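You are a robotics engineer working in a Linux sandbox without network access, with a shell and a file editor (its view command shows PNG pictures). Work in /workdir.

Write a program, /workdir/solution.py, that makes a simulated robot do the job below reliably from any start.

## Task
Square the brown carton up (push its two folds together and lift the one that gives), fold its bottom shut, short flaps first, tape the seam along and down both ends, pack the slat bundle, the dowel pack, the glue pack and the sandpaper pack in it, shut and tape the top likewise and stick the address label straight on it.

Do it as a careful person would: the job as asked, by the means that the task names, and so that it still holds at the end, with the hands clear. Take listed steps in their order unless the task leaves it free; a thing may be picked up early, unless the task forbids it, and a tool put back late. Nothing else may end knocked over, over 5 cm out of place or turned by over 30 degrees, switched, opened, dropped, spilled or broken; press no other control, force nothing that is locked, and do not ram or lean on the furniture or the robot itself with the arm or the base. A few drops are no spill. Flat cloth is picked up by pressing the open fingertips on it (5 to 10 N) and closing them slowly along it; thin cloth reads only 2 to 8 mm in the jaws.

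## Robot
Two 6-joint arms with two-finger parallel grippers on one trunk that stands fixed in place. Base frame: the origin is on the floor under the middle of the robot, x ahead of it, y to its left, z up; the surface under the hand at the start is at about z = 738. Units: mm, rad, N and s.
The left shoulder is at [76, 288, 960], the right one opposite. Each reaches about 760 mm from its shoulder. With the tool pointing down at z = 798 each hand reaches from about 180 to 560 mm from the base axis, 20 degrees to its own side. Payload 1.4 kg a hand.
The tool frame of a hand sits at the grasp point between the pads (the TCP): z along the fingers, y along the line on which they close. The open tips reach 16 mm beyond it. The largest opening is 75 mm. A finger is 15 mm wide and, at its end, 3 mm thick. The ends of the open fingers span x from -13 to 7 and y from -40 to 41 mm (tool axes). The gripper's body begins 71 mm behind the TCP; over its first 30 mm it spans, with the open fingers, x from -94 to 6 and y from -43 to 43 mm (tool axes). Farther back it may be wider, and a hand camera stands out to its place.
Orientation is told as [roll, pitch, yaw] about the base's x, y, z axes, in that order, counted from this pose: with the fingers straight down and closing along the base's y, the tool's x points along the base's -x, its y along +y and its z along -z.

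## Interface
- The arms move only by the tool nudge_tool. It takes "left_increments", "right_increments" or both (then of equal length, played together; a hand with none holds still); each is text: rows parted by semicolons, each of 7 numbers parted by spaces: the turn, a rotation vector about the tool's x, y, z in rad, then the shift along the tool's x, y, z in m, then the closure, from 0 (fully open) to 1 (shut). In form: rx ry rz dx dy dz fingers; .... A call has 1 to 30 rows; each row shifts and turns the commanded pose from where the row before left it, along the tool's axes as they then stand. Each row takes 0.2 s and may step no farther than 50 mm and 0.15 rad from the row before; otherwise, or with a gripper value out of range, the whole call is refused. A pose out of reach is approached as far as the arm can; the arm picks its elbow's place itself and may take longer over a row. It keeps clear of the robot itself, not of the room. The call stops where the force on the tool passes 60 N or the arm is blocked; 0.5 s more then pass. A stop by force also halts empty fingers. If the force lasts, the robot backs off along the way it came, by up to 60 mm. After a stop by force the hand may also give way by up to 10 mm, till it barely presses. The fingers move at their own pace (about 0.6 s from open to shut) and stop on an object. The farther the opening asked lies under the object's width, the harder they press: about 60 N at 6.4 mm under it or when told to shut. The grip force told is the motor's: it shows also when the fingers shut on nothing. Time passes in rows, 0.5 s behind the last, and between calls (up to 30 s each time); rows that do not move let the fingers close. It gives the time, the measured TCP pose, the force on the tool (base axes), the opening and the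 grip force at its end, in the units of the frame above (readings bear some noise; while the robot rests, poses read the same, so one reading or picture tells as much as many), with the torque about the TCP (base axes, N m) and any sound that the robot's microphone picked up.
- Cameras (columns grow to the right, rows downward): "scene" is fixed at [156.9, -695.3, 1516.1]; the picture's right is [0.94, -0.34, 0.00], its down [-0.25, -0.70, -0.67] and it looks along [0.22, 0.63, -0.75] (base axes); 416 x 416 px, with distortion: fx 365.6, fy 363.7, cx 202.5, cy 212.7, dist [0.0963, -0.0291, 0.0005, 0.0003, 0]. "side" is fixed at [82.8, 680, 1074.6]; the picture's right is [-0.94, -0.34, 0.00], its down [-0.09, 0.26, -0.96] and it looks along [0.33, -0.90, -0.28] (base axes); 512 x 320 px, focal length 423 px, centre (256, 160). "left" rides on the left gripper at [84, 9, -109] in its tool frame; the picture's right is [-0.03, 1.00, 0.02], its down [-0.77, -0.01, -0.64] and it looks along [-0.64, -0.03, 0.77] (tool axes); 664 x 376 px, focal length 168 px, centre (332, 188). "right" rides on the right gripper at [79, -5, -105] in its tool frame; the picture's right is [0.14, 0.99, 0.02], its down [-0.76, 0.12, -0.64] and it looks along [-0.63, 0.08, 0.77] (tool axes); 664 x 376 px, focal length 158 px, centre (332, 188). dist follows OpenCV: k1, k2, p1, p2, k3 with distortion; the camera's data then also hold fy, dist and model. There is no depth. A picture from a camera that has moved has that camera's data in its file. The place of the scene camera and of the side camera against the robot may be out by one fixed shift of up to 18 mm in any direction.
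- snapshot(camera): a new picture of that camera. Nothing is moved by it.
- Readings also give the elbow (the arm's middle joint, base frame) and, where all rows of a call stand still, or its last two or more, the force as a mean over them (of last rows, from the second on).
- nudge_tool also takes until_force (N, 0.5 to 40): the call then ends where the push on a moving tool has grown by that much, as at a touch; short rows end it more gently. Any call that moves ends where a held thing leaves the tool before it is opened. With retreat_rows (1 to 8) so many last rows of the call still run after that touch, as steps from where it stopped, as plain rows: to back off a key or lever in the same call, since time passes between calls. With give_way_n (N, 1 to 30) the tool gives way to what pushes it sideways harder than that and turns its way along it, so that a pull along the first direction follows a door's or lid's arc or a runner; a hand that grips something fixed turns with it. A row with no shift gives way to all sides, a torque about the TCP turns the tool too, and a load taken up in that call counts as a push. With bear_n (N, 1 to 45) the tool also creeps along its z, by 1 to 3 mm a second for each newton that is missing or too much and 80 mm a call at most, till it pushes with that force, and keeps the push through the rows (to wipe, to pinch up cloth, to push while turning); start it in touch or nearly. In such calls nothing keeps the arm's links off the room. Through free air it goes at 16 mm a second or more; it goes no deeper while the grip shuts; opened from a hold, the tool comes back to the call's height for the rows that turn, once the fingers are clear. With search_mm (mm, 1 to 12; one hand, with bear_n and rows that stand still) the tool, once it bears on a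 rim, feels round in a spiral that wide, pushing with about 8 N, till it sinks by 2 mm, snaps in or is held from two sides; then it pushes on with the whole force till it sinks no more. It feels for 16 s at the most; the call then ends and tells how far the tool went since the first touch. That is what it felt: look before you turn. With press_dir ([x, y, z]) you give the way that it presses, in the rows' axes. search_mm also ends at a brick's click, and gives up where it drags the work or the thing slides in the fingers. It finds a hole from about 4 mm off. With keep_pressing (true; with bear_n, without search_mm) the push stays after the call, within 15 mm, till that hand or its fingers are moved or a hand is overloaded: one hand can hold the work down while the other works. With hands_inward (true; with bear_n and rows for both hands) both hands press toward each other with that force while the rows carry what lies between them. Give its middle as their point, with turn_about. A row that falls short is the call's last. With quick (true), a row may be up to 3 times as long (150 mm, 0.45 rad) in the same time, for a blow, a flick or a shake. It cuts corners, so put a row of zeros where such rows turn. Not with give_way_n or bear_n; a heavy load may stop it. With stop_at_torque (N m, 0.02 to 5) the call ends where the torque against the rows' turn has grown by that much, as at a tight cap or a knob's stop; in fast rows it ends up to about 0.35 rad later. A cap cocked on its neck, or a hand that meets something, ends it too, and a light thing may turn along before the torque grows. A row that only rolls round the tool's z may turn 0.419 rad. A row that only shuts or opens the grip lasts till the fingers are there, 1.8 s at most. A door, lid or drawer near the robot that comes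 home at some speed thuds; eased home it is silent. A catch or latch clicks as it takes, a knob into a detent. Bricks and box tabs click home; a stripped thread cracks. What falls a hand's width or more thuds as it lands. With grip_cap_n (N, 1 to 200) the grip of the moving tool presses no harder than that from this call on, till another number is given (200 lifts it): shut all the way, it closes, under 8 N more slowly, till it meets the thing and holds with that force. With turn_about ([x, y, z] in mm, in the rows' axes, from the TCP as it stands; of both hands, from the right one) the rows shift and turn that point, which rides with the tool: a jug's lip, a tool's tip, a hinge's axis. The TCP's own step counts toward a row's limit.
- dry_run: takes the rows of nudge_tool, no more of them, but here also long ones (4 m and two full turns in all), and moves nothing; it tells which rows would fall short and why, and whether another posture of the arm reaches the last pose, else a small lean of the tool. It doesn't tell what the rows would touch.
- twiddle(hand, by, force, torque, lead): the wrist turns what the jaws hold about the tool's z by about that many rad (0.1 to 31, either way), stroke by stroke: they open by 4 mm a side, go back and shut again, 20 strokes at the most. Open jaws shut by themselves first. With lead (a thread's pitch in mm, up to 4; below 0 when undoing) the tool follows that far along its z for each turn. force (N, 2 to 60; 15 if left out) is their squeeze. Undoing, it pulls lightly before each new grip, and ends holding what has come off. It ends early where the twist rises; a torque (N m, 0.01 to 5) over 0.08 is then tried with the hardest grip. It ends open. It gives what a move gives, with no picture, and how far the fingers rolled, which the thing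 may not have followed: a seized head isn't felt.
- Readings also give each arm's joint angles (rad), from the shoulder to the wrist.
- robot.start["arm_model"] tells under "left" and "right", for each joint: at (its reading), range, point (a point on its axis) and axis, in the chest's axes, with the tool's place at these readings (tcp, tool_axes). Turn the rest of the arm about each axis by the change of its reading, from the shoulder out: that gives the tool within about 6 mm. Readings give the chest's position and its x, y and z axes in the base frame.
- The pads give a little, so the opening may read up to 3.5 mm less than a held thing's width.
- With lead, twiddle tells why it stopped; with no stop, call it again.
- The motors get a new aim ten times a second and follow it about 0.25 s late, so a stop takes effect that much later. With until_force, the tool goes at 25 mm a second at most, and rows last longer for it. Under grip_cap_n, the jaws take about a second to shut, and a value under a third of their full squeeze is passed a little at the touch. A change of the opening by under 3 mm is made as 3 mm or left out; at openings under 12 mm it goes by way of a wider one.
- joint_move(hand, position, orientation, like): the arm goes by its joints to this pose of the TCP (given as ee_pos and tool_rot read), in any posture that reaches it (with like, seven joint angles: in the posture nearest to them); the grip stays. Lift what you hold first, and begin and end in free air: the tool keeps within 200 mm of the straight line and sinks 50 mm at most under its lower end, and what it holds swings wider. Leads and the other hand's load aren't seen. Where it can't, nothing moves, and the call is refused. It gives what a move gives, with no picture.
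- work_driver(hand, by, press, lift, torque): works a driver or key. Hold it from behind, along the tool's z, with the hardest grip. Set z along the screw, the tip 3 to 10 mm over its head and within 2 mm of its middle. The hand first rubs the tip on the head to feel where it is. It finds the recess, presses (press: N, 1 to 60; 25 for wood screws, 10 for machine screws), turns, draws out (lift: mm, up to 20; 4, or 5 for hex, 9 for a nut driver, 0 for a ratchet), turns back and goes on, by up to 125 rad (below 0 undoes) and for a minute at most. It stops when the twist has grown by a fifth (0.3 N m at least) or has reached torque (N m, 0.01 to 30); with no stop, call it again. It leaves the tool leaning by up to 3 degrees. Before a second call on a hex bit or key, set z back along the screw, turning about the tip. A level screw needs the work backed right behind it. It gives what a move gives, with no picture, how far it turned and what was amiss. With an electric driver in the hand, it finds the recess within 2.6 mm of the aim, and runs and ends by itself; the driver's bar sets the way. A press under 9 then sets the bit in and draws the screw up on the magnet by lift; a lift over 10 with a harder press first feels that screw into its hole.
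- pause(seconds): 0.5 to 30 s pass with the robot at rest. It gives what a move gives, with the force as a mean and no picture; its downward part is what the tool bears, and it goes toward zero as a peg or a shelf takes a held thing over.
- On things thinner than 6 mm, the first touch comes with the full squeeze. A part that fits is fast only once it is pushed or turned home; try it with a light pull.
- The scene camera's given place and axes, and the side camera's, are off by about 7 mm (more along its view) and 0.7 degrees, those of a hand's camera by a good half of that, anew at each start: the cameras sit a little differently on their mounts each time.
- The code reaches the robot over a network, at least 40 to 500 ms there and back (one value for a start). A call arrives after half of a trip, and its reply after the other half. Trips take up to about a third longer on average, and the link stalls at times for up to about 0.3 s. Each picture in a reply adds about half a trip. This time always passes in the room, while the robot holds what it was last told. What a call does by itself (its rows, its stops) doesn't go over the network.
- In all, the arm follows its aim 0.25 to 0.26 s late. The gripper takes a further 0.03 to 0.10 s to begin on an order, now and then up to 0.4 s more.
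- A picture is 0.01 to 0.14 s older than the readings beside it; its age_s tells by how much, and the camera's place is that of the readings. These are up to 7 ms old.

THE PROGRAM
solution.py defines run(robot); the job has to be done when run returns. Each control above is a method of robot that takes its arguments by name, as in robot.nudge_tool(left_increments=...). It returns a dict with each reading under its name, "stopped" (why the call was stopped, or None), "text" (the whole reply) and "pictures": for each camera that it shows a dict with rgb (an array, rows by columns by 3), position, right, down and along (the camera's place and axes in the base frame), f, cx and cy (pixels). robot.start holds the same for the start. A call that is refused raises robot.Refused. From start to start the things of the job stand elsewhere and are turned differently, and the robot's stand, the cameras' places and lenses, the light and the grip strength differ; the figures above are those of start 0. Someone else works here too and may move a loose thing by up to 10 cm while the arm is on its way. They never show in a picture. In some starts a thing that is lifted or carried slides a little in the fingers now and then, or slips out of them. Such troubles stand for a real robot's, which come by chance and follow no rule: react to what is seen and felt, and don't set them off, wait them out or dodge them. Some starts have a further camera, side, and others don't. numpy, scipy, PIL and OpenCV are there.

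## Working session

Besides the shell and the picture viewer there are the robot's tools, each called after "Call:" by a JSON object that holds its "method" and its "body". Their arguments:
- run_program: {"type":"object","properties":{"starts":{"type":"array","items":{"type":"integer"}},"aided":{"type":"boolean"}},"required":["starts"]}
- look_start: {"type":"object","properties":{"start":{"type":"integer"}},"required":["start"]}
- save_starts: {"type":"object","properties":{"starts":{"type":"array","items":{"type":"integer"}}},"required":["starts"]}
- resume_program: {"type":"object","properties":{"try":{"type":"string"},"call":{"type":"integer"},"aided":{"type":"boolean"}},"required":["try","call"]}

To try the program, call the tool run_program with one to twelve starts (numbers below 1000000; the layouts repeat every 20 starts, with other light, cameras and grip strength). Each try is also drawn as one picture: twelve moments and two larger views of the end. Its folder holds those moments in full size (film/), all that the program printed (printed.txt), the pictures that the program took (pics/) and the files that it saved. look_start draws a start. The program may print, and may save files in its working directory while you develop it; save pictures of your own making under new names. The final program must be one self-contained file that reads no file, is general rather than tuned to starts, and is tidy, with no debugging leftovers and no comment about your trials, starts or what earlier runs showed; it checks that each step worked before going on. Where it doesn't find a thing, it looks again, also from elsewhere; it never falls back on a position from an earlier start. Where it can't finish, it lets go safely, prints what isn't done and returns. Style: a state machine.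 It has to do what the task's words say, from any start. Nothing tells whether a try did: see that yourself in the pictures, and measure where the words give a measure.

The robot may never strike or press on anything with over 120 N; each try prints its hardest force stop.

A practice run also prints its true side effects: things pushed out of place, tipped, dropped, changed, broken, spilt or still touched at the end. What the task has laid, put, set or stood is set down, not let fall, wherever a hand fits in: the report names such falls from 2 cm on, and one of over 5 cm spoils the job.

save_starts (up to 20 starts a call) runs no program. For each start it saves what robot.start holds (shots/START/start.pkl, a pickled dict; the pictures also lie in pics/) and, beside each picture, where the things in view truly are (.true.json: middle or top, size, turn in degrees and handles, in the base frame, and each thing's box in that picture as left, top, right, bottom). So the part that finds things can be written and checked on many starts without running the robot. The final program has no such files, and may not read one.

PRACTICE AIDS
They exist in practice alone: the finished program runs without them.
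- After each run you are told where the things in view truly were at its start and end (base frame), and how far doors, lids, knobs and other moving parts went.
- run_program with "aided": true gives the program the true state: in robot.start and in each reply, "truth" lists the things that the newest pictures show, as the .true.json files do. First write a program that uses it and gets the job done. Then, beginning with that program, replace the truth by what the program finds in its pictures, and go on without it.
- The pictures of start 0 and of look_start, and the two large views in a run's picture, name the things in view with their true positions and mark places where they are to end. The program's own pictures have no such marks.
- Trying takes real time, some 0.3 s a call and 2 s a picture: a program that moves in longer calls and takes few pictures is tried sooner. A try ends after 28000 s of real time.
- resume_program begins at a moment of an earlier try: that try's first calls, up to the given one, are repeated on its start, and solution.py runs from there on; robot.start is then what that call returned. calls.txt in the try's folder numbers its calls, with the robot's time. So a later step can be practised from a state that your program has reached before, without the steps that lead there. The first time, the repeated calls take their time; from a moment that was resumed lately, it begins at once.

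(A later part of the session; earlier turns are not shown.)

Call:
{"method": "run_program", "body": {"starts": [80,81,82,84,85,86,87,88,89,93,94,95], "aided": true}}

```text
start 80: the program ran to its end; ended at 2188 s after 974 calls; force stops 0; side effects: none; picture: runs/071_start80/film.png
truly, at the start (base frame, mm): brown carton middle [326.0, -129.0, 740.0], turned -94.0 degrees; slat bundle middle [342.0, 55.0, 750.0], turned -11.0 degrees; brown carton inside top [281.0, -125.0, 827.0], turned -94.0 degrees; dowel pack middle [316.0, 240.0, 754.0], turned -93.0 degrees; glue pack middle [571.0, -87.0, 755.0], turned 47.0 degrees; sandpaper pack middle [569.0, 123.0, 750.0], turned 93.0 degrees; address label middle [509.0, -488.0, 814.0], turned -94.0 degrees; brown carton back wall middle [313.0, -298.0, 750.0], turned to 178.0 degrees (shut 90.0, open 0.0); brown carton left wall middle [328.0, -94.0, 747.0], turned to 2.0 degrees (shut 90.0, open 0.0); brown carton front top flap middle [419.0, -136.0, 740.0], turned to 0.0 degrees (shut 90.0, open 0.0); brown carton back top flap middle [407.0, -305.0, 750.0], turned to 0.0 degrees (shut 90.0, open 0.0); brown carton left top flap middle [418.0, -100.0, 747.0], turned to 0.0 degrees (shut 90.0, open 0.0); brown carton left bottom flap middle [239.0, -87.0, 747.0], turned to 0.0 degrees (shut 90.0, open 0.0); brown carton front bottom flap middle [232.0, -122.0, 740.0], turned to 0.0 degrees (shut 90.0, open 0.0); brown carton back bottom flap middle [219.0, -291.0, 750.0], turned to 0.0 degrees (shut 90.0, open 0.0); label feeder middle [535.0, -490.0, 776.0], turned -94.0 degrees
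truly, at the end (base frame, mm): brown carton middle [463.0, 20.0, 791.0], turned -67.0 degrees; slat bundle middle [409.0, -6.0, 758.0], turned 109.0 degrees; brown carton inside top [383.0, -14.0, 746.0], turned -67.0 degrees; dowel pack middle [342.0, -16.0, 784.0], turned 109.0 degrees; glue pack middle [403.0, -6.0, 786.0], turned 110.0 degrees; sandpaper pack middle [337.0, -10.0, 757.0], turned -71.0 degrees; address label middle [415.0, -5.0, 843.0], turned 22.0 degrees; red tape gun middle [286.0, -573.0, 767.0], turned -33.0 degrees; label feeder middle [535.0, -490.0, 776.0], turned -94.0 degrees; brown carton right top flap middle [414.0, -86.0, 838.0], turned to 89.9 degrees (shut 90.0, open 0.0); brown carton right wall middle [431.0, -126.0, 791.0], turned to 89.9 degrees (shut 90.0, open 0.0); brown carton left wall middle [335.0, 98.0, 791.0], turned to 89.9 degrees (shut 90.0, open 0.0); brown carton left top flap middle [352.0, 58.0, 838.0], turned to 89.9 degrees (shut 90.0, open 0.0)
truly, parts that move: brown carton back wall turns from 90 (shut) to 0 (open) degrees: 178 at the start, 45 to 178 on the way, 90.1 at the end; brown carton left wall turns from 90 (shut) to 0 (open) degrees: 2 at the start, 2 to 135 on the way, 89.9 at the end; brown carton front top flap turns from 90 (shut) to 0 (open) degrees: 0 at the start, -1.2 to 90.3 on the way, 90.2 at the end; brown carton back top flap turns from 90 (shut) to 0 (open) degrees: 0 at the start, -21.6 to 90.3 on the way, 90.2 at the end; brown carton left top flap turns from 90 (shut) to 0 (open) degrees: 0 at the start, 0 to 112 on the way, 89.9 at the end; brown carton left bottom flap turns from 90 (shut) to 0 (open) degrees: 0 at the start, 0 to 160.2 on the way, 89.7 at the end; brown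 carton front bottom flap turns from 90 (shut) to 0 (open) degrees: 0 at the start, -5.9 to 90.4 on the way, 90.1 at the end; brown carton back bottom flap turns from 90 (shut) to 0 (open) degrees: 0 at the start, -22.2 to 90.3 on the way, 90 at the end
pack: the move ended early: stopped in row 5 (left hand): the held thing left the tool; the commanded pose is now the measured one

start 81: the program ran to its end; ended at 1845 s after 884 calls; force stops 0; side effects: none; picture: runs/071_start81/film.png
truly, at the start (base frame, mm): brown carton middle [365.0, 106.0, 750.0], turned -54.0 degrees; slat bundle middle [406.0, 437.0, 760.0], turned -125.0 degrees; brown carton inside top [329.0, 80.0, 836.0], turned -54.0 degrees; dowel pack middle [254.0, 376.0, 764.0], turned 35.0 degrees; glue pack middle [581.0, 242.0, 765.0], turned -59.0 degrees; sandpaper pack middle [598.0, 100.0, 760.0], turned 136.0 degrees; address label middle [758.0, -226.0, 823.0], turned -83.0 degrees; brown carton front bottom flap middle [289.0, 51.0, 750.0], turned to 0.0 degrees (shut 90.0, open 0.0); brown carton back bottom flap middle [390.0, -86.0, 760.0], turned to 0.0 degrees (shut 90.0, open 0.0); brown carton left bottom flap middle [272.0, 81.0, 757.0], turned to 0.0 degrees (shut 90.0, open 0.0); brown carton left top flap middle [417.0, 188.0, 757.0], turned to 0.0 degrees (shut 90.0, open 0.0); brown carton left wall middle [344.0, 135.0, 757.0], turned to 2.0 degrees (shut 90.0, open 0.0); brown carton front top flap middle [441.0, 162.0, 750.0], turned to 0.0 degrees (shut 90.0, open 0.0); brown carton back wall middle [465.0, -31.0, 760.0], turned to 178.0 degrees (shut 90.0, open 0.0); brown carton back top flap middle [541.0, 25.0, 760.0], turned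 to 0.0 degrees (shut 90.0, open 0.0)
truly, at the end (base frame, mm): brown carton middle [484.0, 31.0, 800.0], turned -69.0 degrees; slat bundle middle [437.0, 17.0, 767.0], turned -72.0 degrees; dowel pack middle [372.0, -19.0, 794.0], turned 101.0 degrees; glue pack middle [427.0, 26.0, 796.0], turned 108.0 degrees; sandpaper pack middle [366.0, 18.0, 767.0], turned -78.0 degrees; address label middle [444.0, 12.0, 853.0], turned 20.0 degrees; red tape gun middle [525.0, -362.0, 777.0], turned -29.0 degrees; brown carton left wall middle [359.0, 113.0, 800.0], turned to 89.9 degrees (shut 90.0, open 0.0); brown carton right wall middle [448.0, -114.0, 800.0], turned to 89.9 degrees (shut 90.0, open 0.0); brown carton left top flap middle [375.0, 73.0, 847.0], turned to 89.9 degrees (shut 90.0, open 0.0); brown carton right top flap middle [432.0, -74.0, 847.0], turned to 89.9 degrees (shut 90.0, open 0.0)
truly, parts that move: brown carton front bottom flap turns from 90 (shut) to 0 (open) degrees: 0 at the start, -2.5 to 90.4 on the way, 90 at the end; brown carton back bottom flap turns from 90 (shut) to 0 (open) degrees: 0 at the start, -20.7 to 90.3 on the way, 90 at the end; brown carton left bottom flap turns from 90 (shut) to 0 (open) degrees: 0 at the start, -0.1 to 157.5 on the way, 89.7 at the end; brown carton left top flap turns from 90 (shut) to 0 (open) degrees: 0 at the start, -0.5 to 103.4 on the way, 89.9 at the end; brown carton left wall turns from 90 (shut) to 0 (open) degrees: 2 at the start, 2 to 135 on the way, 89.9 at the end; brown carton front top flap turns from 90 (shut) to 0 (open) degrees: 0 at the start, -0.2 to 90.3 on the way, 90.2 at the end; brown carton back wall turns from 90 (shut) to 0 (open) degrees: 178 at the start, 45 to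 178 on the way, 90.1 at the end; brown carton back top flap turns from 90 (shut) to 0 (open) degrees: 0 at the start, -20.2 to 90.3 on the way, 90.1 at the end

start 82: the program ran to its end; ended at 1996 s after 907 calls; force stops 0; side effects: none; picture: runs/071_start82/film.png
truly, at the start (base frame, mm): brown carton middle [310.0, -5.0, 750.0], turned -101.0 degrees; slat bundle middle [300.0, 189.0, 760.0], turned 173.0 degrees; brown carton inside top [267.0, 4.0, 837.0], turned -101.0 degrees; dowel pack middle [563.0, 44.0, 764.0], turned 70.0 degrees; glue pack middle [467.0, 284.0, 765.0], turned -17.0 degrees; sandpaper pack middle [375.0, 353.0, 760.0], turned -146.0 degrees; address label middle [450.0, -384.0, 824.0], turned -101.0 degrees; brown carton back wall middle [278.0, -172.0, 760.0], turned to 178.0 degrees (shut 90.0, open 0.0); brown carton back top flap middle [370.0, -190.0, 760.0], turned to 0.0 degrees (shut 90.0, open 0.0); brown carton front top flap middle [402.0, -23.0, 750.0], turned to 0.0 degrees (shut 90.0, open 0.0); brown carton left wall middle [317.0, 30.0, 757.0], turned to 2.0 degrees (shut 90.0, open 0.0); brown carton back bottom flap middle [186.0, -154.0, 760.0], turned to 0.0 degrees (shut 90.0, open 0.0); brown carton left top flap middle [405.0, 12.0, 757.0], turned to 0.0 degrees (shut 90.0, open 0.0); brown carton front bottom flap middle [218.0, 13.0, 750.0], turned to 0.0 degrees (shut 90.0, open 0.0); brown carton left bottom flap middle [229.0, 47.0, 757.0], turned to 0.0 degrees (shut 90.0, open 0.0); label feeder middle [475.0, -389.0, 786.0], turned -101.0 degrees
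truly, at the end (base frame, mm): brown carton middle [446.0, -49.0, 801.0], turned -118.0 degrees; slat bundle middle [401.0, -15.0, 767.0], turned -119.0 degrees; brown carton inside top [369.0, -8.0, 756.0], turned -118.0 degrees; dowel pack middle [340.0, 10.0, 793.0], turned -117.0 degrees; glue pack middle [409.0, 1.0, 796.0], turned -118.0 degrees; sandpaper pack middle [350.0, 29.0, 767.0], turned -117.0 degrees; address label middle [337.0, 10.0, 853.0], turned -29.0 degrees; red tape gun middle [256.0, -450.0, 777.0], turned 9.0 degrees; label feeder middle [476.0, -389.0, 786.0], turned -101.0 degrees; brown carton right wall middle [312.0, -116.0, 801.0], turned to 89.9 degrees (shut 90.0, open 0.0); brown carton right top flap middle [332.0, -78.0, 848.0], turned to 89.7 degrees (shut 90.0, open 0.0); brown carton left wall middle [426.0, 100.0, 801.0], turned to 89.9 degrees (shut 90.0, open 0.0); brown carton left top flap middle [406.0, 61.0, 848.0], turned to 89.7 degrees (shut 90.0, open 0.0); brown carton front top flap middle [408.0, -29.0, 851.0], turned to 90.0 degrees (shut 90.0, open 0.0)
truly, parts that move: brown carton back wall turns from 90 (shut) to 0 (open) degrees: 178 at the start, 45 to 178 on the way, 90.1 at the end; brown carton back top flap turns from 90 (shut) to 0 (open) degrees: 0 at the start, -21.4 to 90.3 on the way, 90 at the end; brown carton front top flap turns from 90 (shut) to 0 (open) degrees: 0 at the start, -2.1 to 90.3 on the way, 90 at the end; brown carton left wall turns from 90 (shut) to 0 (open) degrees: 2 at the start, 2 to 135 on the way, 89.9 at the end; brown carton back bottom flap turns from 90 (shut) to 0 (open) degrees: 0 at the start, -18.3 to 90.6 on the way, 90 at the end; brown carton left top flap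 turns from 90 (shut) to 0 (open) degrees: 0 at the start, 0 to 107.6 on the way, 89.7 at the end; brown carton front bottom flap turns from 90 (shut) to 0 (open) degrees: 0 at the start, -4.7 to 90.6 on the way, 90 at the end; brown carton left bottom flap turns from 90 (shut) to 0 (open) degrees: 0 at the start, 0 to 160.9 on the way, 89.7 at the end

start 84: the program ran to its end; ended at 929 s after 460 calls; force stops 0; side effects: none; picture: runs/071_start84/film.png
truly, at the start (base frame, mm): brown carton middle [367.0, -70.0, 739.0], turned -79.0 degrees; slat bundle middle [436.0, 150.0, 749.0], turned -8.0 degrees; brown carton inside top [323.0, -79.0, 826.0], turned -79.0 degrees; dowel pack middle [448.0, 250.0, 754.0], turned 157.0 degrees; glue pack middle [655.0, 96.0, 756.0], turned -94.0 degrees; sandpaper pack middle [361.0, 300.0, 750.0], turned -104.0 degrees; address label middle [582.0, -407.0, 813.0], turned -95.0 degrees; brown carton left wall middle [360.0, -36.0, 746.0], turned to 2.0 degrees (shut 90.0, open 0.0); brown carton left bottom flap middle [272.0, -53.0, 746.0], turned to 0.0 degrees (shut 90.0, open 0.0); brown carton left top flap middle [448.0, -18.0, 746.0], turned to 0.0 degrees (shut 90.0, open 0.0); brown carton front bottom flap middle [275.0, -89.0, 739.0], turned to 0.0 degrees (shut 90.0, open 0.0); brown carton back bottom flap middle [308.0, -255.0, 749.0], turned to 0.0 degrees (shut 90.0, open 0.0); brown carton back wall middle [400.0, -237.0, 749.0], turned to 178.0 degrees (shut 90.0, open 0.0); brown carton front top flap middle [459.0, -52.0, 739.0], turned to 0.0 degrees (shut 90.0, open 0.0); brown carton back top flap middle [492.0, -219.0, 749.0], turned to 0.0 degrees (shut 90.0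, open 0.0); red tape gun middle [326.0, -524.0, 767.0], turned 47.0 degrees
truly, at the end (base frame, mm): brown carton middle [313.0, -59.0, 874.0], turned -61.0 degrees; slat bundle middle [460.0, 458.0, 749.0], turned 0.0 degrees; brown carton inside top [388.0, -16.0, 919.0], turned -61.0 degrees; dowel pack middle [571.0, 237.0, 754.0], turned 160.0 degrees; glue pack middle [576.0, 358.0, 756.0], turned -80.0 degrees; sandpaper pack middle [460.0, 378.0, 750.0], turned 180.0 degrees; address label middle [582.0, -407.0, 813.0], turned -95.0 degrees; brown carton right bottom flap middle [426.0, -84.0, 916.0], turned to 96.2 degrees (shut 90.0, open 0.0); brown carton left bottom flap middle [350.0, 54.0, 917.0], turned to 95.8 degrees (shut 90.0, open 0.0); brown carton right wall middle [448.0, -122.0, 874.0], turned to 90.6 degrees (shut 90.0, open 0.0); brown carton left wall middle [328.0, 91.0, 874.0], turned to 90.6 degrees (shut 90.0, open 0.0); brown carton front bottom flap middle [313.0, -58.0, 968.0], turned to 0.6 degrees (shut 90.0, open 0.0); brown carton back bottom flap middle [466.0, 30.0, 968.0], turned to -4.7 degrees (shut 90.0, open 0.0); brown carton back wall middle [463.0, 28.0, 874.0], turned to 89.4 degrees (shut 90.0, open 0.0); brown carton left top flap middle [329.0, 90.0, 784.0], turned to 1.1 degrees (shut 90.0, open 0.0); brown carton right top flap middle [447.0, -122.0, 784.0], turned to -0.0 degrees (shut 90.0, open 0.0)
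truly, parts that move: brown carton left wall turns from 90 (shut) to 0 (open) degrees: 2 at the start, 2 to 135 on the way, 90.6 at the end; brown carton left bottom flap turns from 90 (shut) to 0 (open) degrees: 0 at the start, -0.2 to 157 on the way, 95.8 at the end; brown carton left top flap turns from 90 (shut) to 0 (open) degrees: 0 at the start, 0 to 2.7 on the way, 1.1 at the end; brown carton front bottom flap turns from 90 (shut) to 0 (open) degrees: 0 at the start, -1.6 to 1.3 on the way, 0.6 at the end; brown carton back bottom flap turns from 90 (shut) to 0 (open) degrees: 0 at the start, -19.6 to 0 on the way, -4.7 at the end; brown carton back wall turns from 90 (shut) to 0 (open) degrees: 178 at the start, 45 to 178 on the way, 89.4 at the end; brown carton front top flap turns from 90 (shut) to 0 (open) degrees: 0 at the start, 0 to 1.8 on the way, 1 at the end; brown carton back top flap turns from 90 (shut) to 0 (open) degrees: 0 at the start, 0 to 1.5 on the way, 0.8 at the end
clear space: the move ended early: stopped in row 5 (left hand): the held thing left the tool; the commanded pose is now the measured one
clear space: the move ended early: stopped in row 3 (left hand): the held thing left the tool; the commanded pose is now the measured one

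start 85: the program ran to its end; ended at 1833 s after 751 calls; force stops 0; side effects: none; picture: runs/071_start85/film.png
truly, at the start (base frame, mm): brown carton middle [253.0, 16.0, 743.0], turned -90.0 degrees; slat bundle middle [331.0, 263.0, 752.0], turned -170.0 degrees; brown carton inside top [208.0, 16.0, 829.0], turned -90.0 degrees; dowel pack middle [310.0, 343.0, 756.0], turned -34.0 degrees; glue pack middle [477.0, 31.0, 757.0], turned 16.0 degrees; sandpaper pack middle [522.0, 357.0, 752.0], turned -97.0 degrees; address label middle [512.0, -216.0, 816.0], turned -84.0 degrees; brown carton back wall middle [253.0, -154.0, 752.0], turned to 178.0 degrees (shut 90.0, open 0.0); brown carton back top flap middle [347.0, -153.0, 752.0], turned to 0.0 degrees (shut 90.0, open 0.0); brown carton left wall middle [252.0, 51.0, 749.0], turned to 2.0 degrees (shut 90.0, open 0.0); brown carton front top flap middle [346.0, 16.0, 743.0], turned to 0.0 degrees (shut 90.0, open 0.0); brown carton left top flap middle [342.0, 52.0, 749.0], turned to 0.0 degrees (shut 90.0, open 0.0); brown carton back bottom flap middle [160.0, -154.0, 752.0], turned to 0.0 degrees (shut 90.0, open 0.0); brown carton front bottom flap middle [159.0, 15.0, 743.0], turned to 0.0 degrees (shut 90.0, open 0.0); brown carton left bottom flap middle [162.0, 51.0, 749.0], turned to 0.0 degrees (shut 90.0, open 0.0); label feeder middle [538.0, -213.0, 778.0], turned -84.0 degrees
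truly, at the end (base frame, mm): brown carton middle [451.0, 54.0, 793.0], turned -68.0 degrees; slat bundle middle [343.0, 3.0, 760.0], turned 110.0 degrees; brown carton inside top [371.0, 22.0, 749.0], turned -68.0 degrees; dowel pack middle [407.0, 11.0, 784.0], turned -70.0 degrees; glue pack middle [348.0, -18.0, 787.0], turned -71.0 degrees; sandpaper pack middle [408.0, 12.0, 758.0], turned 110.0 degrees; address label middle [512.0, -216.0, 816.0], turned -84.0 degrees; red tape gun middle [479.0, -415.0, 770.0], turned 58.0 degrees; brown carton front top flap middle [420.0, 42.0, 871.0], turned to 51.3 degrees (shut 90.0, open 0.0); brown carton left top flap middle [341.0, 95.0, 842.0], turned to 87.4 degrees (shut 90.0, open 0.0); brown carton left wall middle [325.0, 135.0, 793.0], turned to 89.9 degrees (shut 90.0, open 0.0); label feeder middle [538.0, -213.0, 778.0], turned -84.0 degrees; brown carton back top flap middle [321.0, 2.0, 871.0], turned to 51.6 degrees (shut 90.0, open 0.0); brown carton left bottom flap middle [341.0, 95.0, 746.0], turned to 89.7 degrees (shut 90.0, open 0.0); brown carton right top flap middle [400.0, -51.0, 842.0], turned to 87.4 degrees (shut 90.0, open 0.0); brown carton right wall middle [416.0, -91.0, 793.0], turned to 89.9 degrees (shut 90.0, open 0.0)
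truly, parts that move: brown carton back wall turns from 90 (shut) to 0 (open) degrees: 178 at the start, 45 to 178 on the way, 90.1 at the end; brown carton back top flap turns from 90 (shut) to 0 (open) degrees: 0 at the start, -4.9 to 90.3 on the way, 51.6 at the end; brown carton left wall turns from 90 (shut) to 0 (open) degrees: 2 at the start, 2 to 135 on the way, 89.9 at the end; brown carton front top flap turns from 90 (shut) to 0 (open) degrees: 0 at the start, -20.2 to 90.3 on the way, 51.3 at the end; brown carton left top flap turns from 90 (shut) to 0 (open) degrees: 0 at the start, 0 to 112.2 on the way, 87.4 at the end; brown carton back bottom flap turns from 90 (shut) to 0 (open) degrees: 0 at the start, -49.3 to 90.3 on the way, 90 at the end; brown carton front bottom flap turns from 90 (shut) to 0 (open) degrees: 0 at the start, -1.6 to 90.3 on the way, 90 at the end; brown carton left bottom flap turns from 90 (shut) to 0 (open) degrees: 0 at the start, -3.2 to 157 on the way, 89.7 at the end
clear space: the slat bundle has moved
stand up: the right arm met something on its way
tape: there is no room to tape the seam
tape: there is no room to tape the seam
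tape: there is no room to tape the seam
tape: there is no room to tape the seam

start 86: the program ran to its end; ended at 1116 s after 550 calls; force stops 0; side effects: none; picture: runs/071_start86/film.png
truly, at the start (base frame, mm): brown carton middle [379.0, 44.0, 732.0], turned -64.0 degrees; slat bundle middle [357.0, 212.0, 742.0], turned 23.0 degrees; brown carton inside top [339.0, 24.0, 819.0], turned -64.0 degrees; dowel pack middle [404.0, 449.0, 747.0], turned 153.0 degrees; glue pack middle [506.0, 299.0, 748.0], turned -84.0 degrees; sandpaper pack middle [604.0, 135.0, 743.0], turned 83.0 degrees; address label middle [661.0, -267.0, 805.0], turned -80.0 degrees; brown carton front bottom flap middle [295.0, 3.0, 732.0], turned to 0.0 degrees (shut 90.0, open 0.0); brown carton left bottom flap middle [283.0, 36.0, 739.0], turned to 0.0 degrees (shut 90.0, open 0.0); brown carton back bottom flap middle [368.0, -150.0, 742.0], turned to 0.0 degrees (shut 90.0, open 0.0); brown carton left wall middle [364.0, 75.0, 739.0], turned to 2.0 degrees (shut 90.0, open 0.0); brown carton back wall middle [453.0, -110.0, 742.0], turned to 178.0 degrees (shut 90.0, open 0.0); brown carton left top flap middle [445.0, 114.0, 739.0], turned to 0.0 degrees (shut 90.0, open 0.0); brown carton front top flap middle [464.0, 84.0, 732.0], turned to 0.0 degrees (shut 90.0, open 0.0); brown carton back top flap middle [537.0, -69.0, 742.0], turned to 0.0 degrees (shut 90.0, open 0.0); red tape gun middle [412.0, -320.0, 759.0], turned 8.0 degrees
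truly, at the end (base frame, mm): brown carton middle [282.0, -47.0, 867.0], turned -66.0 degrees; slat bundle middle [242.0, 558.0, 742.0], turned 0.0 degrees; brown carton inside top [361.0, -11.0, 911.0], turned -66.0 degrees; dowel pack middle [322.0, 476.0, 747.0], turned 180.0 degrees; glue pack middle [561.0, 282.0, 748.0], turned -80.0 degrees; sandpaper pack middle [542.0, 418.0, 743.0], turned -80.0 degrees; address label middle [661.0, -267.0, 805.0], turned -80.0 degrees; brown carton left bottom flap middle [328.0, 62.0, 907.0], turned to 98.2 degrees (shut 90.0, open 0.0); brown carton back bottom flap middle [408.0, 13.0, 944.0], turned to 52.4 degrees (shut 90.0, open 0.0); brown carton left wall middle [310.0, 101.0, 867.0], turned to 90.6 degrees (shut 90.0, open 0.0); red tape gun middle [540.0, -347.0, 780.0], turned 110.0 degrees; brown carton front bottom flap middle [312.0, -33.0, 945.0], turned to 50.3 degrees (shut 90.0, open 0.0); brown carton back wall middle [439.0, 27.0, 867.0], turned to 89.4 degrees (shut 90.0, open 0.0); brown carton right bottom flap middle [393.0, -82.0, 910.0], turned to 95.1 degrees (shut 90.0, open 0.0); brown carton left top flap middle [310.0, 101.0, 777.0], turned to 0.3 degrees (shut 90.0, open 0.0); brown carton back top flap middle [438.0, 27.0, 773.0], turned to 1.4 degrees (shut 90.0, open 0.0)
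truly, parts that move: brown carton front bottom flap turns from 90 (shut) to 0 (open) degrees: 0 at the start, -7.4 to 86.8 on the way, 50.3 at the end; brown carton left bottom flap turns from 90 (shut) to 0 (open) degrees: 0 at the start, 0 to 162.1 on the way, 98.2 at the end; brown carton back bottom flap turns from 90 (shut) to 0 (open) degrees: 0 at the start, -19.2 to 90.6 on the way, 52.4 at the end; brown carton left wall turns from 90 (shut) to 0 (open) degrees: 2 at the start, 2 to 135 on the way, 90.6 at the end; brown carton back wall turns from 90 (shut) to 0 (open) degrees: 178 at the start, 45 to 178 on the way, 89.4 at the end; brown carton left top flap turns from 90 (shut) to 0 (open) degrees: 0 at the start, 0 to 2.5 on the way, 0.3 at the end; brown carton front top flap turns from 90 (shut) to 0 (open) degrees: 0 at the start, 0 to 5.3 on the way, 1.1 at the end; brown carton back top flap turns from 90 (shut) to 0 (open) degrees: 0 at the start, -0.4 to 2.8 on the way, 1.4 at the end
clear space: the sandpaper pack isn't in the hand
square: the right fingers have slipped off the fold
square: the right fingers have slipped off the fold
tape: the move ended early: stopped in row 26 (right hand): the held thing left the tool; the commanded pose is now the measured one
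recover: the tape gun isn't found
recover: the tape gun isn't found
recover: the tape gun isn't found
recover: the tape gun isn't found

start 87: the program ran to its end; ended at 2121 s after 913 calls; force stops 0; side effects: none; picture: runs/071_start87/film.png
truly, at the start (base frame, mm): brown carton middle [343.0, -137.0, 735.0], turned -115.0 degrees; slat bundle middle [357.0, 106.0, 745.0], turned 26.0 degrees; brown carton inside top [302.0, -119.0, 822.0], turned -115.0 degrees; dowel pack middle [539.0, 117.0, 749.0], turned 43.0 degrees; glue pack middle [610.0, -22.0, 750.0], turned 19.0 degrees; sandpaper pack middle [443.0, 288.0, 745.0], turned -82.0 degrees; address label middle [522.0, -434.0, 809.0], turned -105.0 degrees; brown carton left wall middle [357.0, -105.0, 742.0], turned to 2.0 degrees (shut 90.0, open 0.0); brown carton front top flap middle [428.0, -176.0, 735.0], turned to 0.0 degrees (shut 90.0, open 0.0); brown carton left top flap middle [439.0, -143.0, 742.0], turned to 0.0 degrees (shut 90.0, open 0.0); brown carton back wall middle [272.0, -292.0, 745.0], turned to 178.0 degrees (shut 90.0, open 0.0); brown carton front bottom flap middle [257.0, -98.0, 735.0], turned to 0.0 degrees (shut 90.0, open 0.0); brown carton left bottom flap middle [276.0, -68.0, 742.0], turned to 0.0 degrees (shut 90.0, open 0.0); brown carton back top flap middle [357.0, -331.0, 745.0], turned to 0.0 degrees (shut 90.0, open 0.0); brown carton right wall middle [257.0, -324.0, 738.0], turned to 2.0 degrees (shut 90.0, open 0.0); brown carton back bottom flap middle [187.0, -252.0, 745.0], turned to 0.0 degrees (shut 90.0, open 0.0)
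truly, at the end (base frame, mm): brown carton middle [452.0, 37.0, 786.0], turned -56.0 degrees; slat bundle middle [402.0, 16.0, 753.0], turned 120.0 degrees; brown carton inside top [380.0, -12.0, 741.0], turned -56.0 degrees; dowel pack middle [322.0, -18.0, 779.0], turned 116.0 degrees; glue pack middle [413.0, 9.0, 781.0], turned 120.0 degrees; sandpaper pack middle [322.0, -17.0, 752.0], turned 116.0 degrees; address label middle [414.0, 14.0, 839.0], turned 29.0 degrees; red tape gun middle [390.0, -588.0, 762.0], turned -3.0 degrees; label feeder middle [547.0, -440.0, 771.0], turned -105.0 degrees; brown carton right top flap middle [424.0, -77.0, 833.0], turned to 89.8 degrees (shut 90.0, open 0.0); brown carton right wall middle [448.0, -113.0, 786.0], turned to 89.9 degrees (shut 90.0, open 0.0); brown carton left top flap middle [336.0, 53.0, 833.0], turned to 89.8 degrees (shut 90.0, open 0.0); brown carton left wall middle [312.0, 89.0, 786.0], turned to 89.9 degrees (shut 90.0, open 0.0); brown carton back top flap middle [344.0, -36.0, 837.0], turned to 90.0 degrees (shut 90.0, open 0.0)
truly, parts that move: brown carton left wall turns from 90 (shut) to 0 (open) degrees: 2 at the start, 2 to 135 on the way, 89.9 at the end; brown carton front top flap turns from 90 (shut) to 0 (open) degrees: 0 at the start, -0.6 to 90.3 on the way, 90.1 at the end; brown carton left top flap turns from 90 (shut) to 0 (open) degrees: 0 at the start, 0 to 107.7 on the way, 89.8 at the end; brown carton back wall turns from 90 (shut) to 0 (open) degrees: 178 at the start, 45 to 178 on the way, 90.1 at the end; brown carton front bottom flap turns from 90 (shut) to 0 (open) degrees: 0 at the start, -2.5 to 90.3 on the way, 90 at the end; brown carton left bottom flap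 turns from 90 (shut) to 0 (open) degrees: 0 at the start, 0 to 153.7 on the way, 89.7 at the end; brown carton back top flap turns from 90 (shut) to 0 (open) degrees: 0 at the start, -21.3 to 90.3 on the way, 90 at the end; brown carton right wall turns from 90 (shut) to 0 (open) degrees: 2 at the start, 2 to 135 on the way, 89.9 at the end

start 88: the program ran to its end; ended at 1873 s after 871 calls; force stops 0; side effects: address is still touched; picture: runs/071_start88/film.png
truly, at the start (base frame, mm): brown carton middle [393.0, -45.0, 750.0], turned -98.0 degrees; slat bundle middle [360.0, 284.0, 760.0], turned -147.0 degrees; brown carton inside top [349.0, -39.0, 836.0], turned -98.0 degrees; dowel pack middle [520.0, 319.0, 764.0], turned -152.0 degrees; glue pack middle [586.0, 112.0, 765.0], turned -1.0 degrees; sandpaper pack middle [647.0, -147.0, 760.0], turned 96.0 degrees; address label middle [556.0, -415.0, 823.0], turned -98.0 degrees; brown carton back bottom flap middle [278.0, -201.0, 760.0], turned to 0.0 degrees (shut 90.0, open 0.0); brown carton back wall middle [371.0, -213.0, 760.0], turned to 178.0 degrees (shut 90.0, open 0.0); brown carton front bottom flap middle [300.0, -33.0, 750.0], turned to 0.0 degrees (shut 90.0, open 0.0); brown carton left bottom flap middle [309.0, 2.0, 757.0], turned to 0.0 degrees (shut 90.0, open 0.0); brown carton left wall middle [398.0, -10.0, 757.0], turned to 2.0 degrees (shut 90.0, open 0.0); brown carton back top flap middle [464.0, -226.0, 760.0], turned to 0.0 degrees (shut 90.0, open 0.0); brown carton front top flap middle [486.0, -57.0, 750.0], turned to 0.0 degrees (shut 90.0, open 0.0); brown carton left top flap middle [487.0, -22.0, 757.0], turned to 0.0 degrees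 (shut 90.0, open 0.0); red tape gun middle [358.0, -492.0, 777.0], turned -2.0 degrees
truly, at the end (base frame, mm): brown carton middle [473.0, 33.0, 800.0], turned -66.0 degrees; slat bundle middle [426.0, 14.0, 767.0], turned -68.0 degrees; brown carton inside top [394.0, -2.0, 756.0], turned -66.0 degrees; dowel pack middle [358.0, 18.0, 790.0], turned -72.0 degrees; glue pack middle [421.0, 32.0, 795.0], turned 112.0 degrees; sandpaper pack middle [369.0, -28.0, 766.0], turned 112.0 degrees; address label middle [412.0, 66.0, 954.0], turned 20.0 degrees; brown carton left top flap middle [362.0, 69.0, 847.0], turned to 89.9 degrees (shut 90.0, open 0.0); brown carton left wall middle [345.0, 109.0, 800.0], turned to 89.9 degrees (shut 90.0, open 0.0); brown carton front top flap middle [434.0, 15.0, 851.0], turned to 90.2 degrees (shut 90.0, open 0.0); brown carton back top flap middle [354.0, -20.0, 851.0], turned to 90.1 degrees (shut 90.0, open 0.0); brown carton right top flap middle [426.0, -74.0, 847.0], turned to 89.9 degrees (shut 90.0, open 0.0); brown carton left bottom flap middle [362.0, 69.0, 753.0], turned to 89.7 degrees (shut 90.0, open 0.0); brown carton back wall middle [315.0, -38.0, 800.0], turned to 90.1 degrees (shut 90.0, open 0.0); brown carton front bottom flap middle [434.0, 15.0, 750.0], turned to 90.0 degrees (shut 90.0, open 0.0); brown carton right wall middle [443.0, -114.0, 800.0], turned to 89.9 degrees (shut 90.0, open 0.0)
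truly, parts that move: brown carton back bottom flap turns from 90 (shut) to 0 (open) degrees: 0 at the start, -20.7 to 90.4 on the way, 90 at the end; brown carton back wall turns from 90 (shut) to 0 (open) degrees: 178 at the start, 45 to 178 on the way, 90.1 at the end; brown carton front bottom flap turns from 90 (shut) to 0 (open) degrees: 0 at the start, -0.9 to 90.5 on the way, 90 at the end; brown carton left bottom flap turns from 90 (shut) to 0 (open) degrees: 0 at the start, -0.3 to 157.6 on the way, 89.7 at the end; brown carton left wall turns from 90 (shut) to 0 (open) degrees: 2 at the start, 2 to 135 on the way, 89.9 at the end; brown carton back top flap turns from 90 (shut) to 0 (open) degrees: 0 at the start, -21.5 to 90.3 on the way, 90.1 at the end; brown carton front top flap turns from 90 (shut) to 0 (open) degrees: 0 at the start, -1.8 to 90.3 on the way, 90.2 at the end; brown carton left top flap turns from 90 (shut) to 0 (open) degrees: 0 at the start, -0.5 to 113.2 on the way, 89.9 at the end
clear space: the glue pack has moved

start 89: the program ran to its end; ended at 2046 s after 987 calls; force stops 0; side effects: none; picture: runs/071_start89/film.png
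truly, at the start (base frame, mm): brown carton middle [412.0, -93.0, 738.0], turned -84.0 degrees; slat bundle middle [380.0, 155.0, 748.0], turned 173.0 degrees; brown carton inside top [367.0, -98.0, 825.0], turned -84.0 degrees; dowel pack middle [625.0, -21.0, 754.0], turned -53.0 degrees; glue pack middle [542.0, 182.0, 755.0], turned -47.0 degrees; sandpaper pack middle [424.0, 291.0, 750.0], turned -135.0 degrees; address label middle [603.0, -431.0, 812.0], turned -123.0 degrees; brown carton left bottom flap middle [319.0, -69.0, 745.0], turned to 0.0 degrees (shut 90.0, open 0.0); brown carton front bottom flap middle [319.0, -104.0, 738.0], turned to 0.0 degrees (shut 90.0, open 0.0); brown carton left wall middle [408.0, -59.0, 745.0], turned to 2.0 degrees (shut 90.0, open 0.0); brown carton back bottom flap middle [337.0, -273.0, 748.0], turned to 0.0 degrees (shut 90.0, open 0.0); brown carton back wall middle [431.0, -262.0, 748.0], turned to 178.0 degrees (shut 90.0, open 0.0); brown carton left top flap middle [497.0, -49.0, 745.0], turned to 0.0 degrees (shut 90.0, open 0.0); brown carton front top flap middle [505.0, -83.0, 738.0], turned to 0.0 degrees (shut 90.0, open 0.0); brown carton back top flap middle [524.0, -252.0, 748.0], turned to 0.0 degrees (shut 90.0, open 0.0); red tape gun middle [315.0, -515.0, 766.0], turned 58.0 degrees
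truly, at the end (base frame, mm): brown carton middle [478.0, -44.0, 789.0], turned -74.0 degrees; slat bundle middle [433.0, -52.0, 756.0], turned -76.0 degrees; brown carton inside top [394.0, -68.0, 745.0], turned -74.0 degrees; dowel pack middle [366.0, -78.0, 785.0], turned 106.0 degrees; glue pack middle [425.0, -32.0, 786.0], turned 107.0 degrees; sandpaper pack middle [359.0, -51.0, 756.0], turned 104.0 degrees; address label middle [349.0, -55.0, 842.0], turned 15.0 degrees; red tape gun middle [314.0, -512.0, 766.0], turned 64.0 degrees; brown carton right top flap middle [416.0, -144.0, 836.0], turned to 89.7 degrees (shut 90.0, open 0.0); brown carton right wall middle [427.0, -185.0, 789.0], turned to 89.9 degrees (shut 90.0, open 0.0); label feeder middle [625.0, -446.0, 774.0], turned -123.0 degrees; brown carton back top flap middle [352.0, -80.0, 840.0], turned to 89.9 degrees (shut 90.0, open 0.0); brown carton back wall middle [311.0, -92.0, 789.0], turned to 90.1 degrees (shut 90.0, open 0.0); brown carton front top flap middle [436.0, -56.0, 840.0], turned to 90.0 degrees (shut 90.0, open 0.0)
truly, parts that move: brown carton left bottom flap turns from 90 (shut) to 0 (open) degrees: 0 at the start, 0 to 161.9 on the way, 89.7 at the end; brown carton front bottom flap turns from 90 (shut) to 0 (open) degrees: 0 at the start, -4.1 to 90.5 on the way, 90 at the end; brown carton left wall turns from 90 (shut) to 0 (open) degrees: 2 at the start, 2 to 135 on the way, 89.9 at the end; brown carton back bottom flap turns from 90 (shut) to 0 (open) degrees: 0 at the start, -22.5 to 90.3 on the way, 90 at the end; brown carton back wall turns from 90 (shut) to 0 (open) degrees: 178 at the start, 45 to 178 on the way, 90.1 at the end; brown carton left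 top flap turns from 90 (shut) to 0 (open) degrees: 0 at the start, 0 to 110.3 on the way, 89.7 at the end; brown carton front top flap turns from 90 (shut) to 0 (open) degrees: 0 at the start, -1.7 to 90.3 on the way, 90 at the end; brown carton back top flap turns from 90 (shut) to 0 (open) degrees: 0 at the start, -20.7 to 90.3 on the way, 89.9 at the end
tape: the move ended early: stopped in row 1 (right hand): the held thing left the tool; the commanded pose is now the measured one

start 93: the program ran to its end; ended at 600 s after 261 calls; force stops 0; side effects: none; picture: runs/071_start93/film.png
truly, at the start (base frame, mm): brown carton middle [299.0, 36.0, 735.0], turned -75.0 degrees; slat bundle middle [319.0, 224.0, 745.0], turned -179.0 degrees; brown carton inside top [256.0, 24.0, 822.0], turned -75.0 degrees; dowel pack middle [406.0, 337.0, 749.0], turned 55.0 degrees; glue pack middle [228.0, 300.0, 750.0], turned -175.0 degrees; sandpaper pack middle [493.0, 159.0, 745.0], turned -137.0 degrees; address label middle [542.0, -211.0, 808.0], turned -91.0 degrees; brown carton front bottom flap middle [209.0, 11.0, 735.0], turned to 0.0 degrees (shut 90.0, open 0.0); brown carton back bottom flap middle [254.0, -153.0, 745.0], turned to 0.0 degrees (shut 90.0, open 0.0); brown carton back wall middle [344.0, -128.0, 745.0], turned to 178.0 degrees (shut 90.0, open 0.0); brown carton left bottom flap middle [203.0, 46.0, 742.0], turned to 0.0 degrees (shut 90.0, open 0.0); brown carton left wall middle [290.0, 70.0, 742.0], turned to 2.0 degrees (shut 90.0, open 0.0); brown carton front top flap middle [390.0, 61.0, 735.0], turned to 0.0 degrees (shut 90.0, open 0.0); brown carton back top flap middle [435.0, -103.0, 745.0],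 turned to 0.0 degrees (shut 90.0, open 0.0); brown carton left top flap middle [377.0, 94.0, 742.0], turned to 0.0 degrees (shut 90.0, open 0.0); label feeder middle [568.0, -211.0, 771.0], turned -91.0 degrees
truly, at the end (base frame, mm): brown carton middle [501.0, 370.0, 735.0], turned -68.0 degrees; slat bundle middle [212.0, 495.0, 745.0], turned -180.0 degrees; brown carton inside top [460.0, 354.0, 822.0], turned -68.0 degrees; dowel pack middle [658.0, 515.0, 749.0], turned -66.0 degrees; glue pack middle [379.0, 517.0, 750.0], turned 100.0 degrees; sandpaper pack middle [716.0, 395.0, 745.0], turned 115.0 degrees; address label middle [542.0, -211.0, 808.0], turned -91.0 degrees; brown carton back bottom flap middle [429.0, 307.0, 922.0], turned to -22.8 degrees (shut 90.0, open 0.0); brown carton left bottom flap middle [378.0, 436.0, 821.0], turned to -0.8 degrees (shut 90.0, open 0.0); brown carton right bottom flap middle [468.0, 209.0, 820.0], turned to 0.0 degrees (shut 90.0, open 0.0); brown carton left wall middle [462.0, 469.0, 821.0], turned to 79.2 degrees (shut 90.0, open 0.0); brown carton back wall middle [513.0, 341.0, 906.0], turned to 100.8 degrees (shut 90.0, open 0.0); brown carton right wall middle [552.0, 242.0, 820.0], turned to 79.2 degrees (shut 90.0, open 0.0); brown carton left top flap middle [546.0, 501.0, 821.0], turned to 0.5 degrees (shut 90.0, open 0.0); brown carton back top flap middle [600.0, 375.0, 905.0], turned to 0.3 degrees (shut 90.0, open 0.0); brown carton right top flap middle [635.0, 275.0, 820.0], turned to 0.7 degrees (shut 90.0, open 0.0)
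truly, parts that move: brown carton front bottom flap turns from 90 (shut) to 0 (open) degrees: 0 at the start, -1.6 to 1 on the way, 1 at the end; brown carton back bottom flap turns from 90 (shut) to 0 (open) degrees: 0 at the start, -38.9 to 0 on the way, -22.8 at the end; brown carton back wall turns from 90 (shut) to 0 (open) degrees: 178 at the start, 45 to 178 on the way, 100.8 at the end; brown carton left bottom flap turns from 90 (shut) to 0 (open) degrees: 0 at the start, -1.4 to 0 on the way, -0.8 at the end; brown carton left wall turns from 90 (shut) to 0 (open) degrees: 2 at the start, 2 to 135 on the way, 79.2 at the end; brown carton front top flap turns from 90 (shut) to 0 (open) degrees: 0 at the start, 0 to 1.1 on the way, 1.1 at the end; brown carton back top flap turns from 90 (shut) to 0 (open) degrees: 0 at the start, 0 to 0.3 on the way, 0.3 at the end; brown carton left top flap turns from 90 (shut) to 0 (open) degrees: 0 at the start, 0 to 2.1 on the way, 0.5 at the end
clear space: the slat bundle has moved
clear space: the glue pack has moved
stand up: the flap isn't between the fingers
stand up: the flap isn't between the fingers
stand up: the flap isn't between the fingers
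recover: the carton isn't found
stand up: the carton has moved
stand up: there is no room to push it along

start 94: the program ran to its end; ended at 2038 s after 1006 calls; force stops 0; side effects: none; picture: runs/071_start94/film.png
truly, at the start (base frame, mm): brown carton middle [249.0, -142.0, 735.0], turned -121.0 degrees; slat bundle middle [428.0, 175.0, 745.0], turned 142.0 degrees; brown carton inside top [211.0, -120.0, 822.0], turned -121.0 degrees; dowel pack middle [444.0, -17.0, 749.0], turned -74.0 degrees; glue pack middle [581.0, -81.0, 750.0], turned -62.0 degrees; sandpaper pack middle [413.0, -267.0, 745.0], turned -138.0 degrees; address label middle [254.0, -546.0, 809.0], turned -121.0 degrees; brown carton back top flap middle [244.0, -336.0, 745.0], turned to 0.0 degrees (shut 90.0, open 0.0); brown carton front top flap middle [330.0, -190.0, 735.0], turned to 0.0 degrees (shut 90.0, open 0.0); brown carton left top flap middle [345.0, -158.0, 742.0], turned to 0.0 degrees (shut 90.0, open 0.0); brown carton back wall middle [163.0, -289.0, 745.0], turned to 178.0 degrees (shut 90.0, open 0.0); carton leaflet middle [605.0, -393.0, 866.0], turned -121.0 degrees; brown carton left wall middle [267.0, -112.0, 742.0], turned to 2.0 degrees (shut 90.0, open 0.0); label feeder middle [277.0, -559.0, 771.0], turned -121.0 degrees; brown carton back bottom flap middle [82.0, -241.0, 745.0], turned to 0.0 degrees (shut 90.0, open 0.0); brown carton front bottom flap middle [168.0, -95.0, 735.0], turned to 0.0 degrees (shut 90.0, open 0.0)
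truly, at the end (base frame, mm): brown carton middle [443.0, -69.0, 786.0], turned -133.0 degrees; slat bundle middle [405.0, -23.0, 753.0], turned -129.0 degrees; dowel pack middle [369.0, 30.0, 776.0], turned 46.0 degrees; glue pack middle [404.0, -34.0, 781.0], turned -131.0 degrees; sandpaper pack middle [338.0, 0.0, 752.0], turned -133.0 degrees; address label middle [350.0, 22.0, 839.0], turned -44.0 degrees; label feeder middle [277.0, -559.0, 771.0], turned -121.0 degrees; carton leaflet middle [605.0, -393.0, 866.0], turned -121.0 degrees; brown carton right top flap middle [326.0, -67.0, 833.0], turned to 89.9 degrees (shut 90.0, open 0.0); brown carton right wall middle [296.0, -98.0, 786.0], turned to 89.9 degrees (shut 90.0, open 0.0); brown carton left top flap middle [434.0, 48.0, 833.0], turned to 89.9 degrees (shut 90.0, open 0.0)
truly, parts that move: brown carton back top flap turns from 90 (shut) to 0 (open) degrees: 0 at the start, -16.6 to 90.3 on the way, 90.1 at the end; brown carton front top flap turns from 90 (shut) to 0 (open) degrees: 0 at the start, -0.9 to 90.3 on the way, 90.1 at the end; brown carton left top flap turns from 90 (shut) to 0 (open) degrees: 0 at the start, -1 to 108.1 on the way, 89.9 at the end; brown carton back wall turns from 90 (shut) to 0 (open) degrees: 178 at the start, 45 to 178 on the way, 90.1 at the end; brown carton left wall turns from 90 (shut) to 0 (open) degrees: 2 at the start, 2 to 135 on the way, 89.9 at the end; brown carton back bottom flap turns from 90 (shut) to 0 (open) degrees: 0 at the start, -22.6 to 89.7 on the way, 89.7 at the end; brown carton front bottom flap turns from 90 (shut) to 0 (open) degrees: 0 at the start, 0 to 90.3 on the way, 89.7 at the end; brown carton left bottom flap turns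 from 90 (shut) to 0 (open) degrees: 0 at the start, 0 to 153.2 on the way, 89.7 at the end
clear space: the slat bundle has moved
ready gun: the tape gun has moved

start 95: the program ran to its end; ended at 1924 s after 924 calls; force stops 0; side effects: none; picture: runs/071_start95/film.png
truly, at the start (base frame, mm): brown carton middle [359.0, -124.0, 743.0], turned -95.0 degrees; slat bundle middle [432.0, 63.0, 753.0], turned 157.0 degrees; brown carton inside top [314.0, -120.0, 829.0], turned -95.0 degrees; dowel pack middle [409.0, 261.0, 758.0], turned -146.0 degrees; glue pack middle [562.0, 162.0, 759.0], turned -159.0 degrees; sandpaper pack middle [557.0, -165.0, 754.0], turned 106.0 degrees; address label middle [516.0, -497.0, 816.0], turned -103.0 degrees; brown carton back wall middle [343.0, -293.0, 753.0], turned to 178.0 degrees (shut 90.0, open 0.0); brown carton back bottom flap middle [249.0, -285.0, 753.0], turned to 0.0 degrees (shut 90.0, open 0.0); brown carton back top flap middle [436.0, -302.0, 753.0], turned to 0.0 degrees (shut 90.0, open 0.0); brown carton front bottom flap middle [265.0, -116.0, 743.0], turned to 0.0 degrees (shut 90.0, open 0.0); brown carton left wall middle [362.0, -89.0, 750.0], turned to 2.0 degrees (shut 90.0, open 0.0); brown carton left bottom flap middle [272.0, -81.0, 750.0], turned to 0.0 degrees (shut 90.0, open 0.0); brown carton front top flap middle [452.0, -133.0, 743.0], turned to 0.0 degrees (shut 90.0, open 0.0); brown carton left top flap middle [451.0, -97.0, 750.0], turned to 0.0 degrees (shut 90.0, open 0.0); red tape gun middle [297.0, -519.0, 770.0], turned 33.0 degrees
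truly, at the end (base frame, mm): brown carton middle [298.0, -59.0, 793.0], turned 113.0 degrees; slat bundle middle [346.0, -43.0, 760.0], turned 112.0 degrees; brown carton inside top [378.0, -25.0, 749.0], turned 113.0 degrees; dowel pack middle [420.0, -13.0, 788.0], turned -67.0 degrees; glue pack middle [356.0, -58.0, 790.0], turned 109.0 degrees; sandpaper pack middle [410.0, 8.0, 760.0], turned -66.0 degrees; address label middle [516.0, -497.0, 816.0], turned -103.0 degrees; brown carton right top flap middle [347.0, 47.0, 842.0], turned to 87.5 degrees (shut 90.0, open 0.0); brown carton right wall middle [330.0, 87.0, 793.0], turned to 89.8 degrees (shut 90.0, open 0.0); red tape gun middle [329.0, -328.0, 768.0], turned -158.0 degrees; brown carton back top flap middle [427.0, -4.0, 871.0], turned to 51.6 degrees (shut 90.0, open 0.0); brown carton front top flap middle [329.0, -46.0, 871.0], turned to 51.0 degrees (shut 90.0, open 0.0); brown carton back wall middle [458.0, 9.0, 793.0], turned to 90.2 degrees (shut 90.0, open 0.0); label feeder middle [541.0, -503.0, 778.0], turned -103.0 degrees; brown carton back bottom flap middle [418.0, -8.0, 743.0], turned to 90.0 degrees (shut 90.0, open 0.0); brown carton left wall middle [426.0, -137.0, 793.0], turned to 89.8 degrees (shut 90.0, open 0.0)
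truly, parts that move: brown carton back wall turns from 90 (shut) to 0 (open) degrees: 178 at the start, 45 to 178 on the way, 90.2 at the end; brown carton back bottom flap turns from 90 (shut) to 0 (open) degrees: 0 at the start, -21.4 to 90.5 on the way, 90 at the end; brown carton back top flap turns from 90 (shut) to 0 (open) degrees: 0 at the start, -21.1 to 90.1 on the way, 51.6 at the end; brown carton front bottom flap turns from 90 (shut) to 0 (open) degrees: 0 at the start, -10 to 90.4 on the way, 90 at the end; brown carton left wall turns from 90 (shut) to 0 (open) degrees: 2 at the start, 2 to 135 on the way, 89.8 at the end; brown carton left bottom flap turns from 90 (shut) to 0 (open) degrees: 0 at the start, -0.9 to 154.2 on the way, 89.7 at the end; brown carton front top flap turns from 90 (shut) to 0 (open) degrees: 0 at the start, -1.5 to 90.3 on the way, 51 at the end; brown carton left top flap turns from 90 (shut) to 0 (open) degrees: 0 at the start, 0 to 102.2 on the way, 87.4 at the end
check tape: the carton isn't found
recover: the carton isn't found
recover: the carton isn't found
recover: the move ended early: stopped in row 6 (right hand): the held thing left the tool; the commanded pose is now the measured one
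pack: the move ended early: stopped in row 5 (left hand): the held thing left the tool; the commanded pose is now the measured one
ready gun: the tape gun isn't found
ready gun: the tape gun isn't found
ready gun: the tape gun isn't found
ready gun: the tape gun isn't found
```

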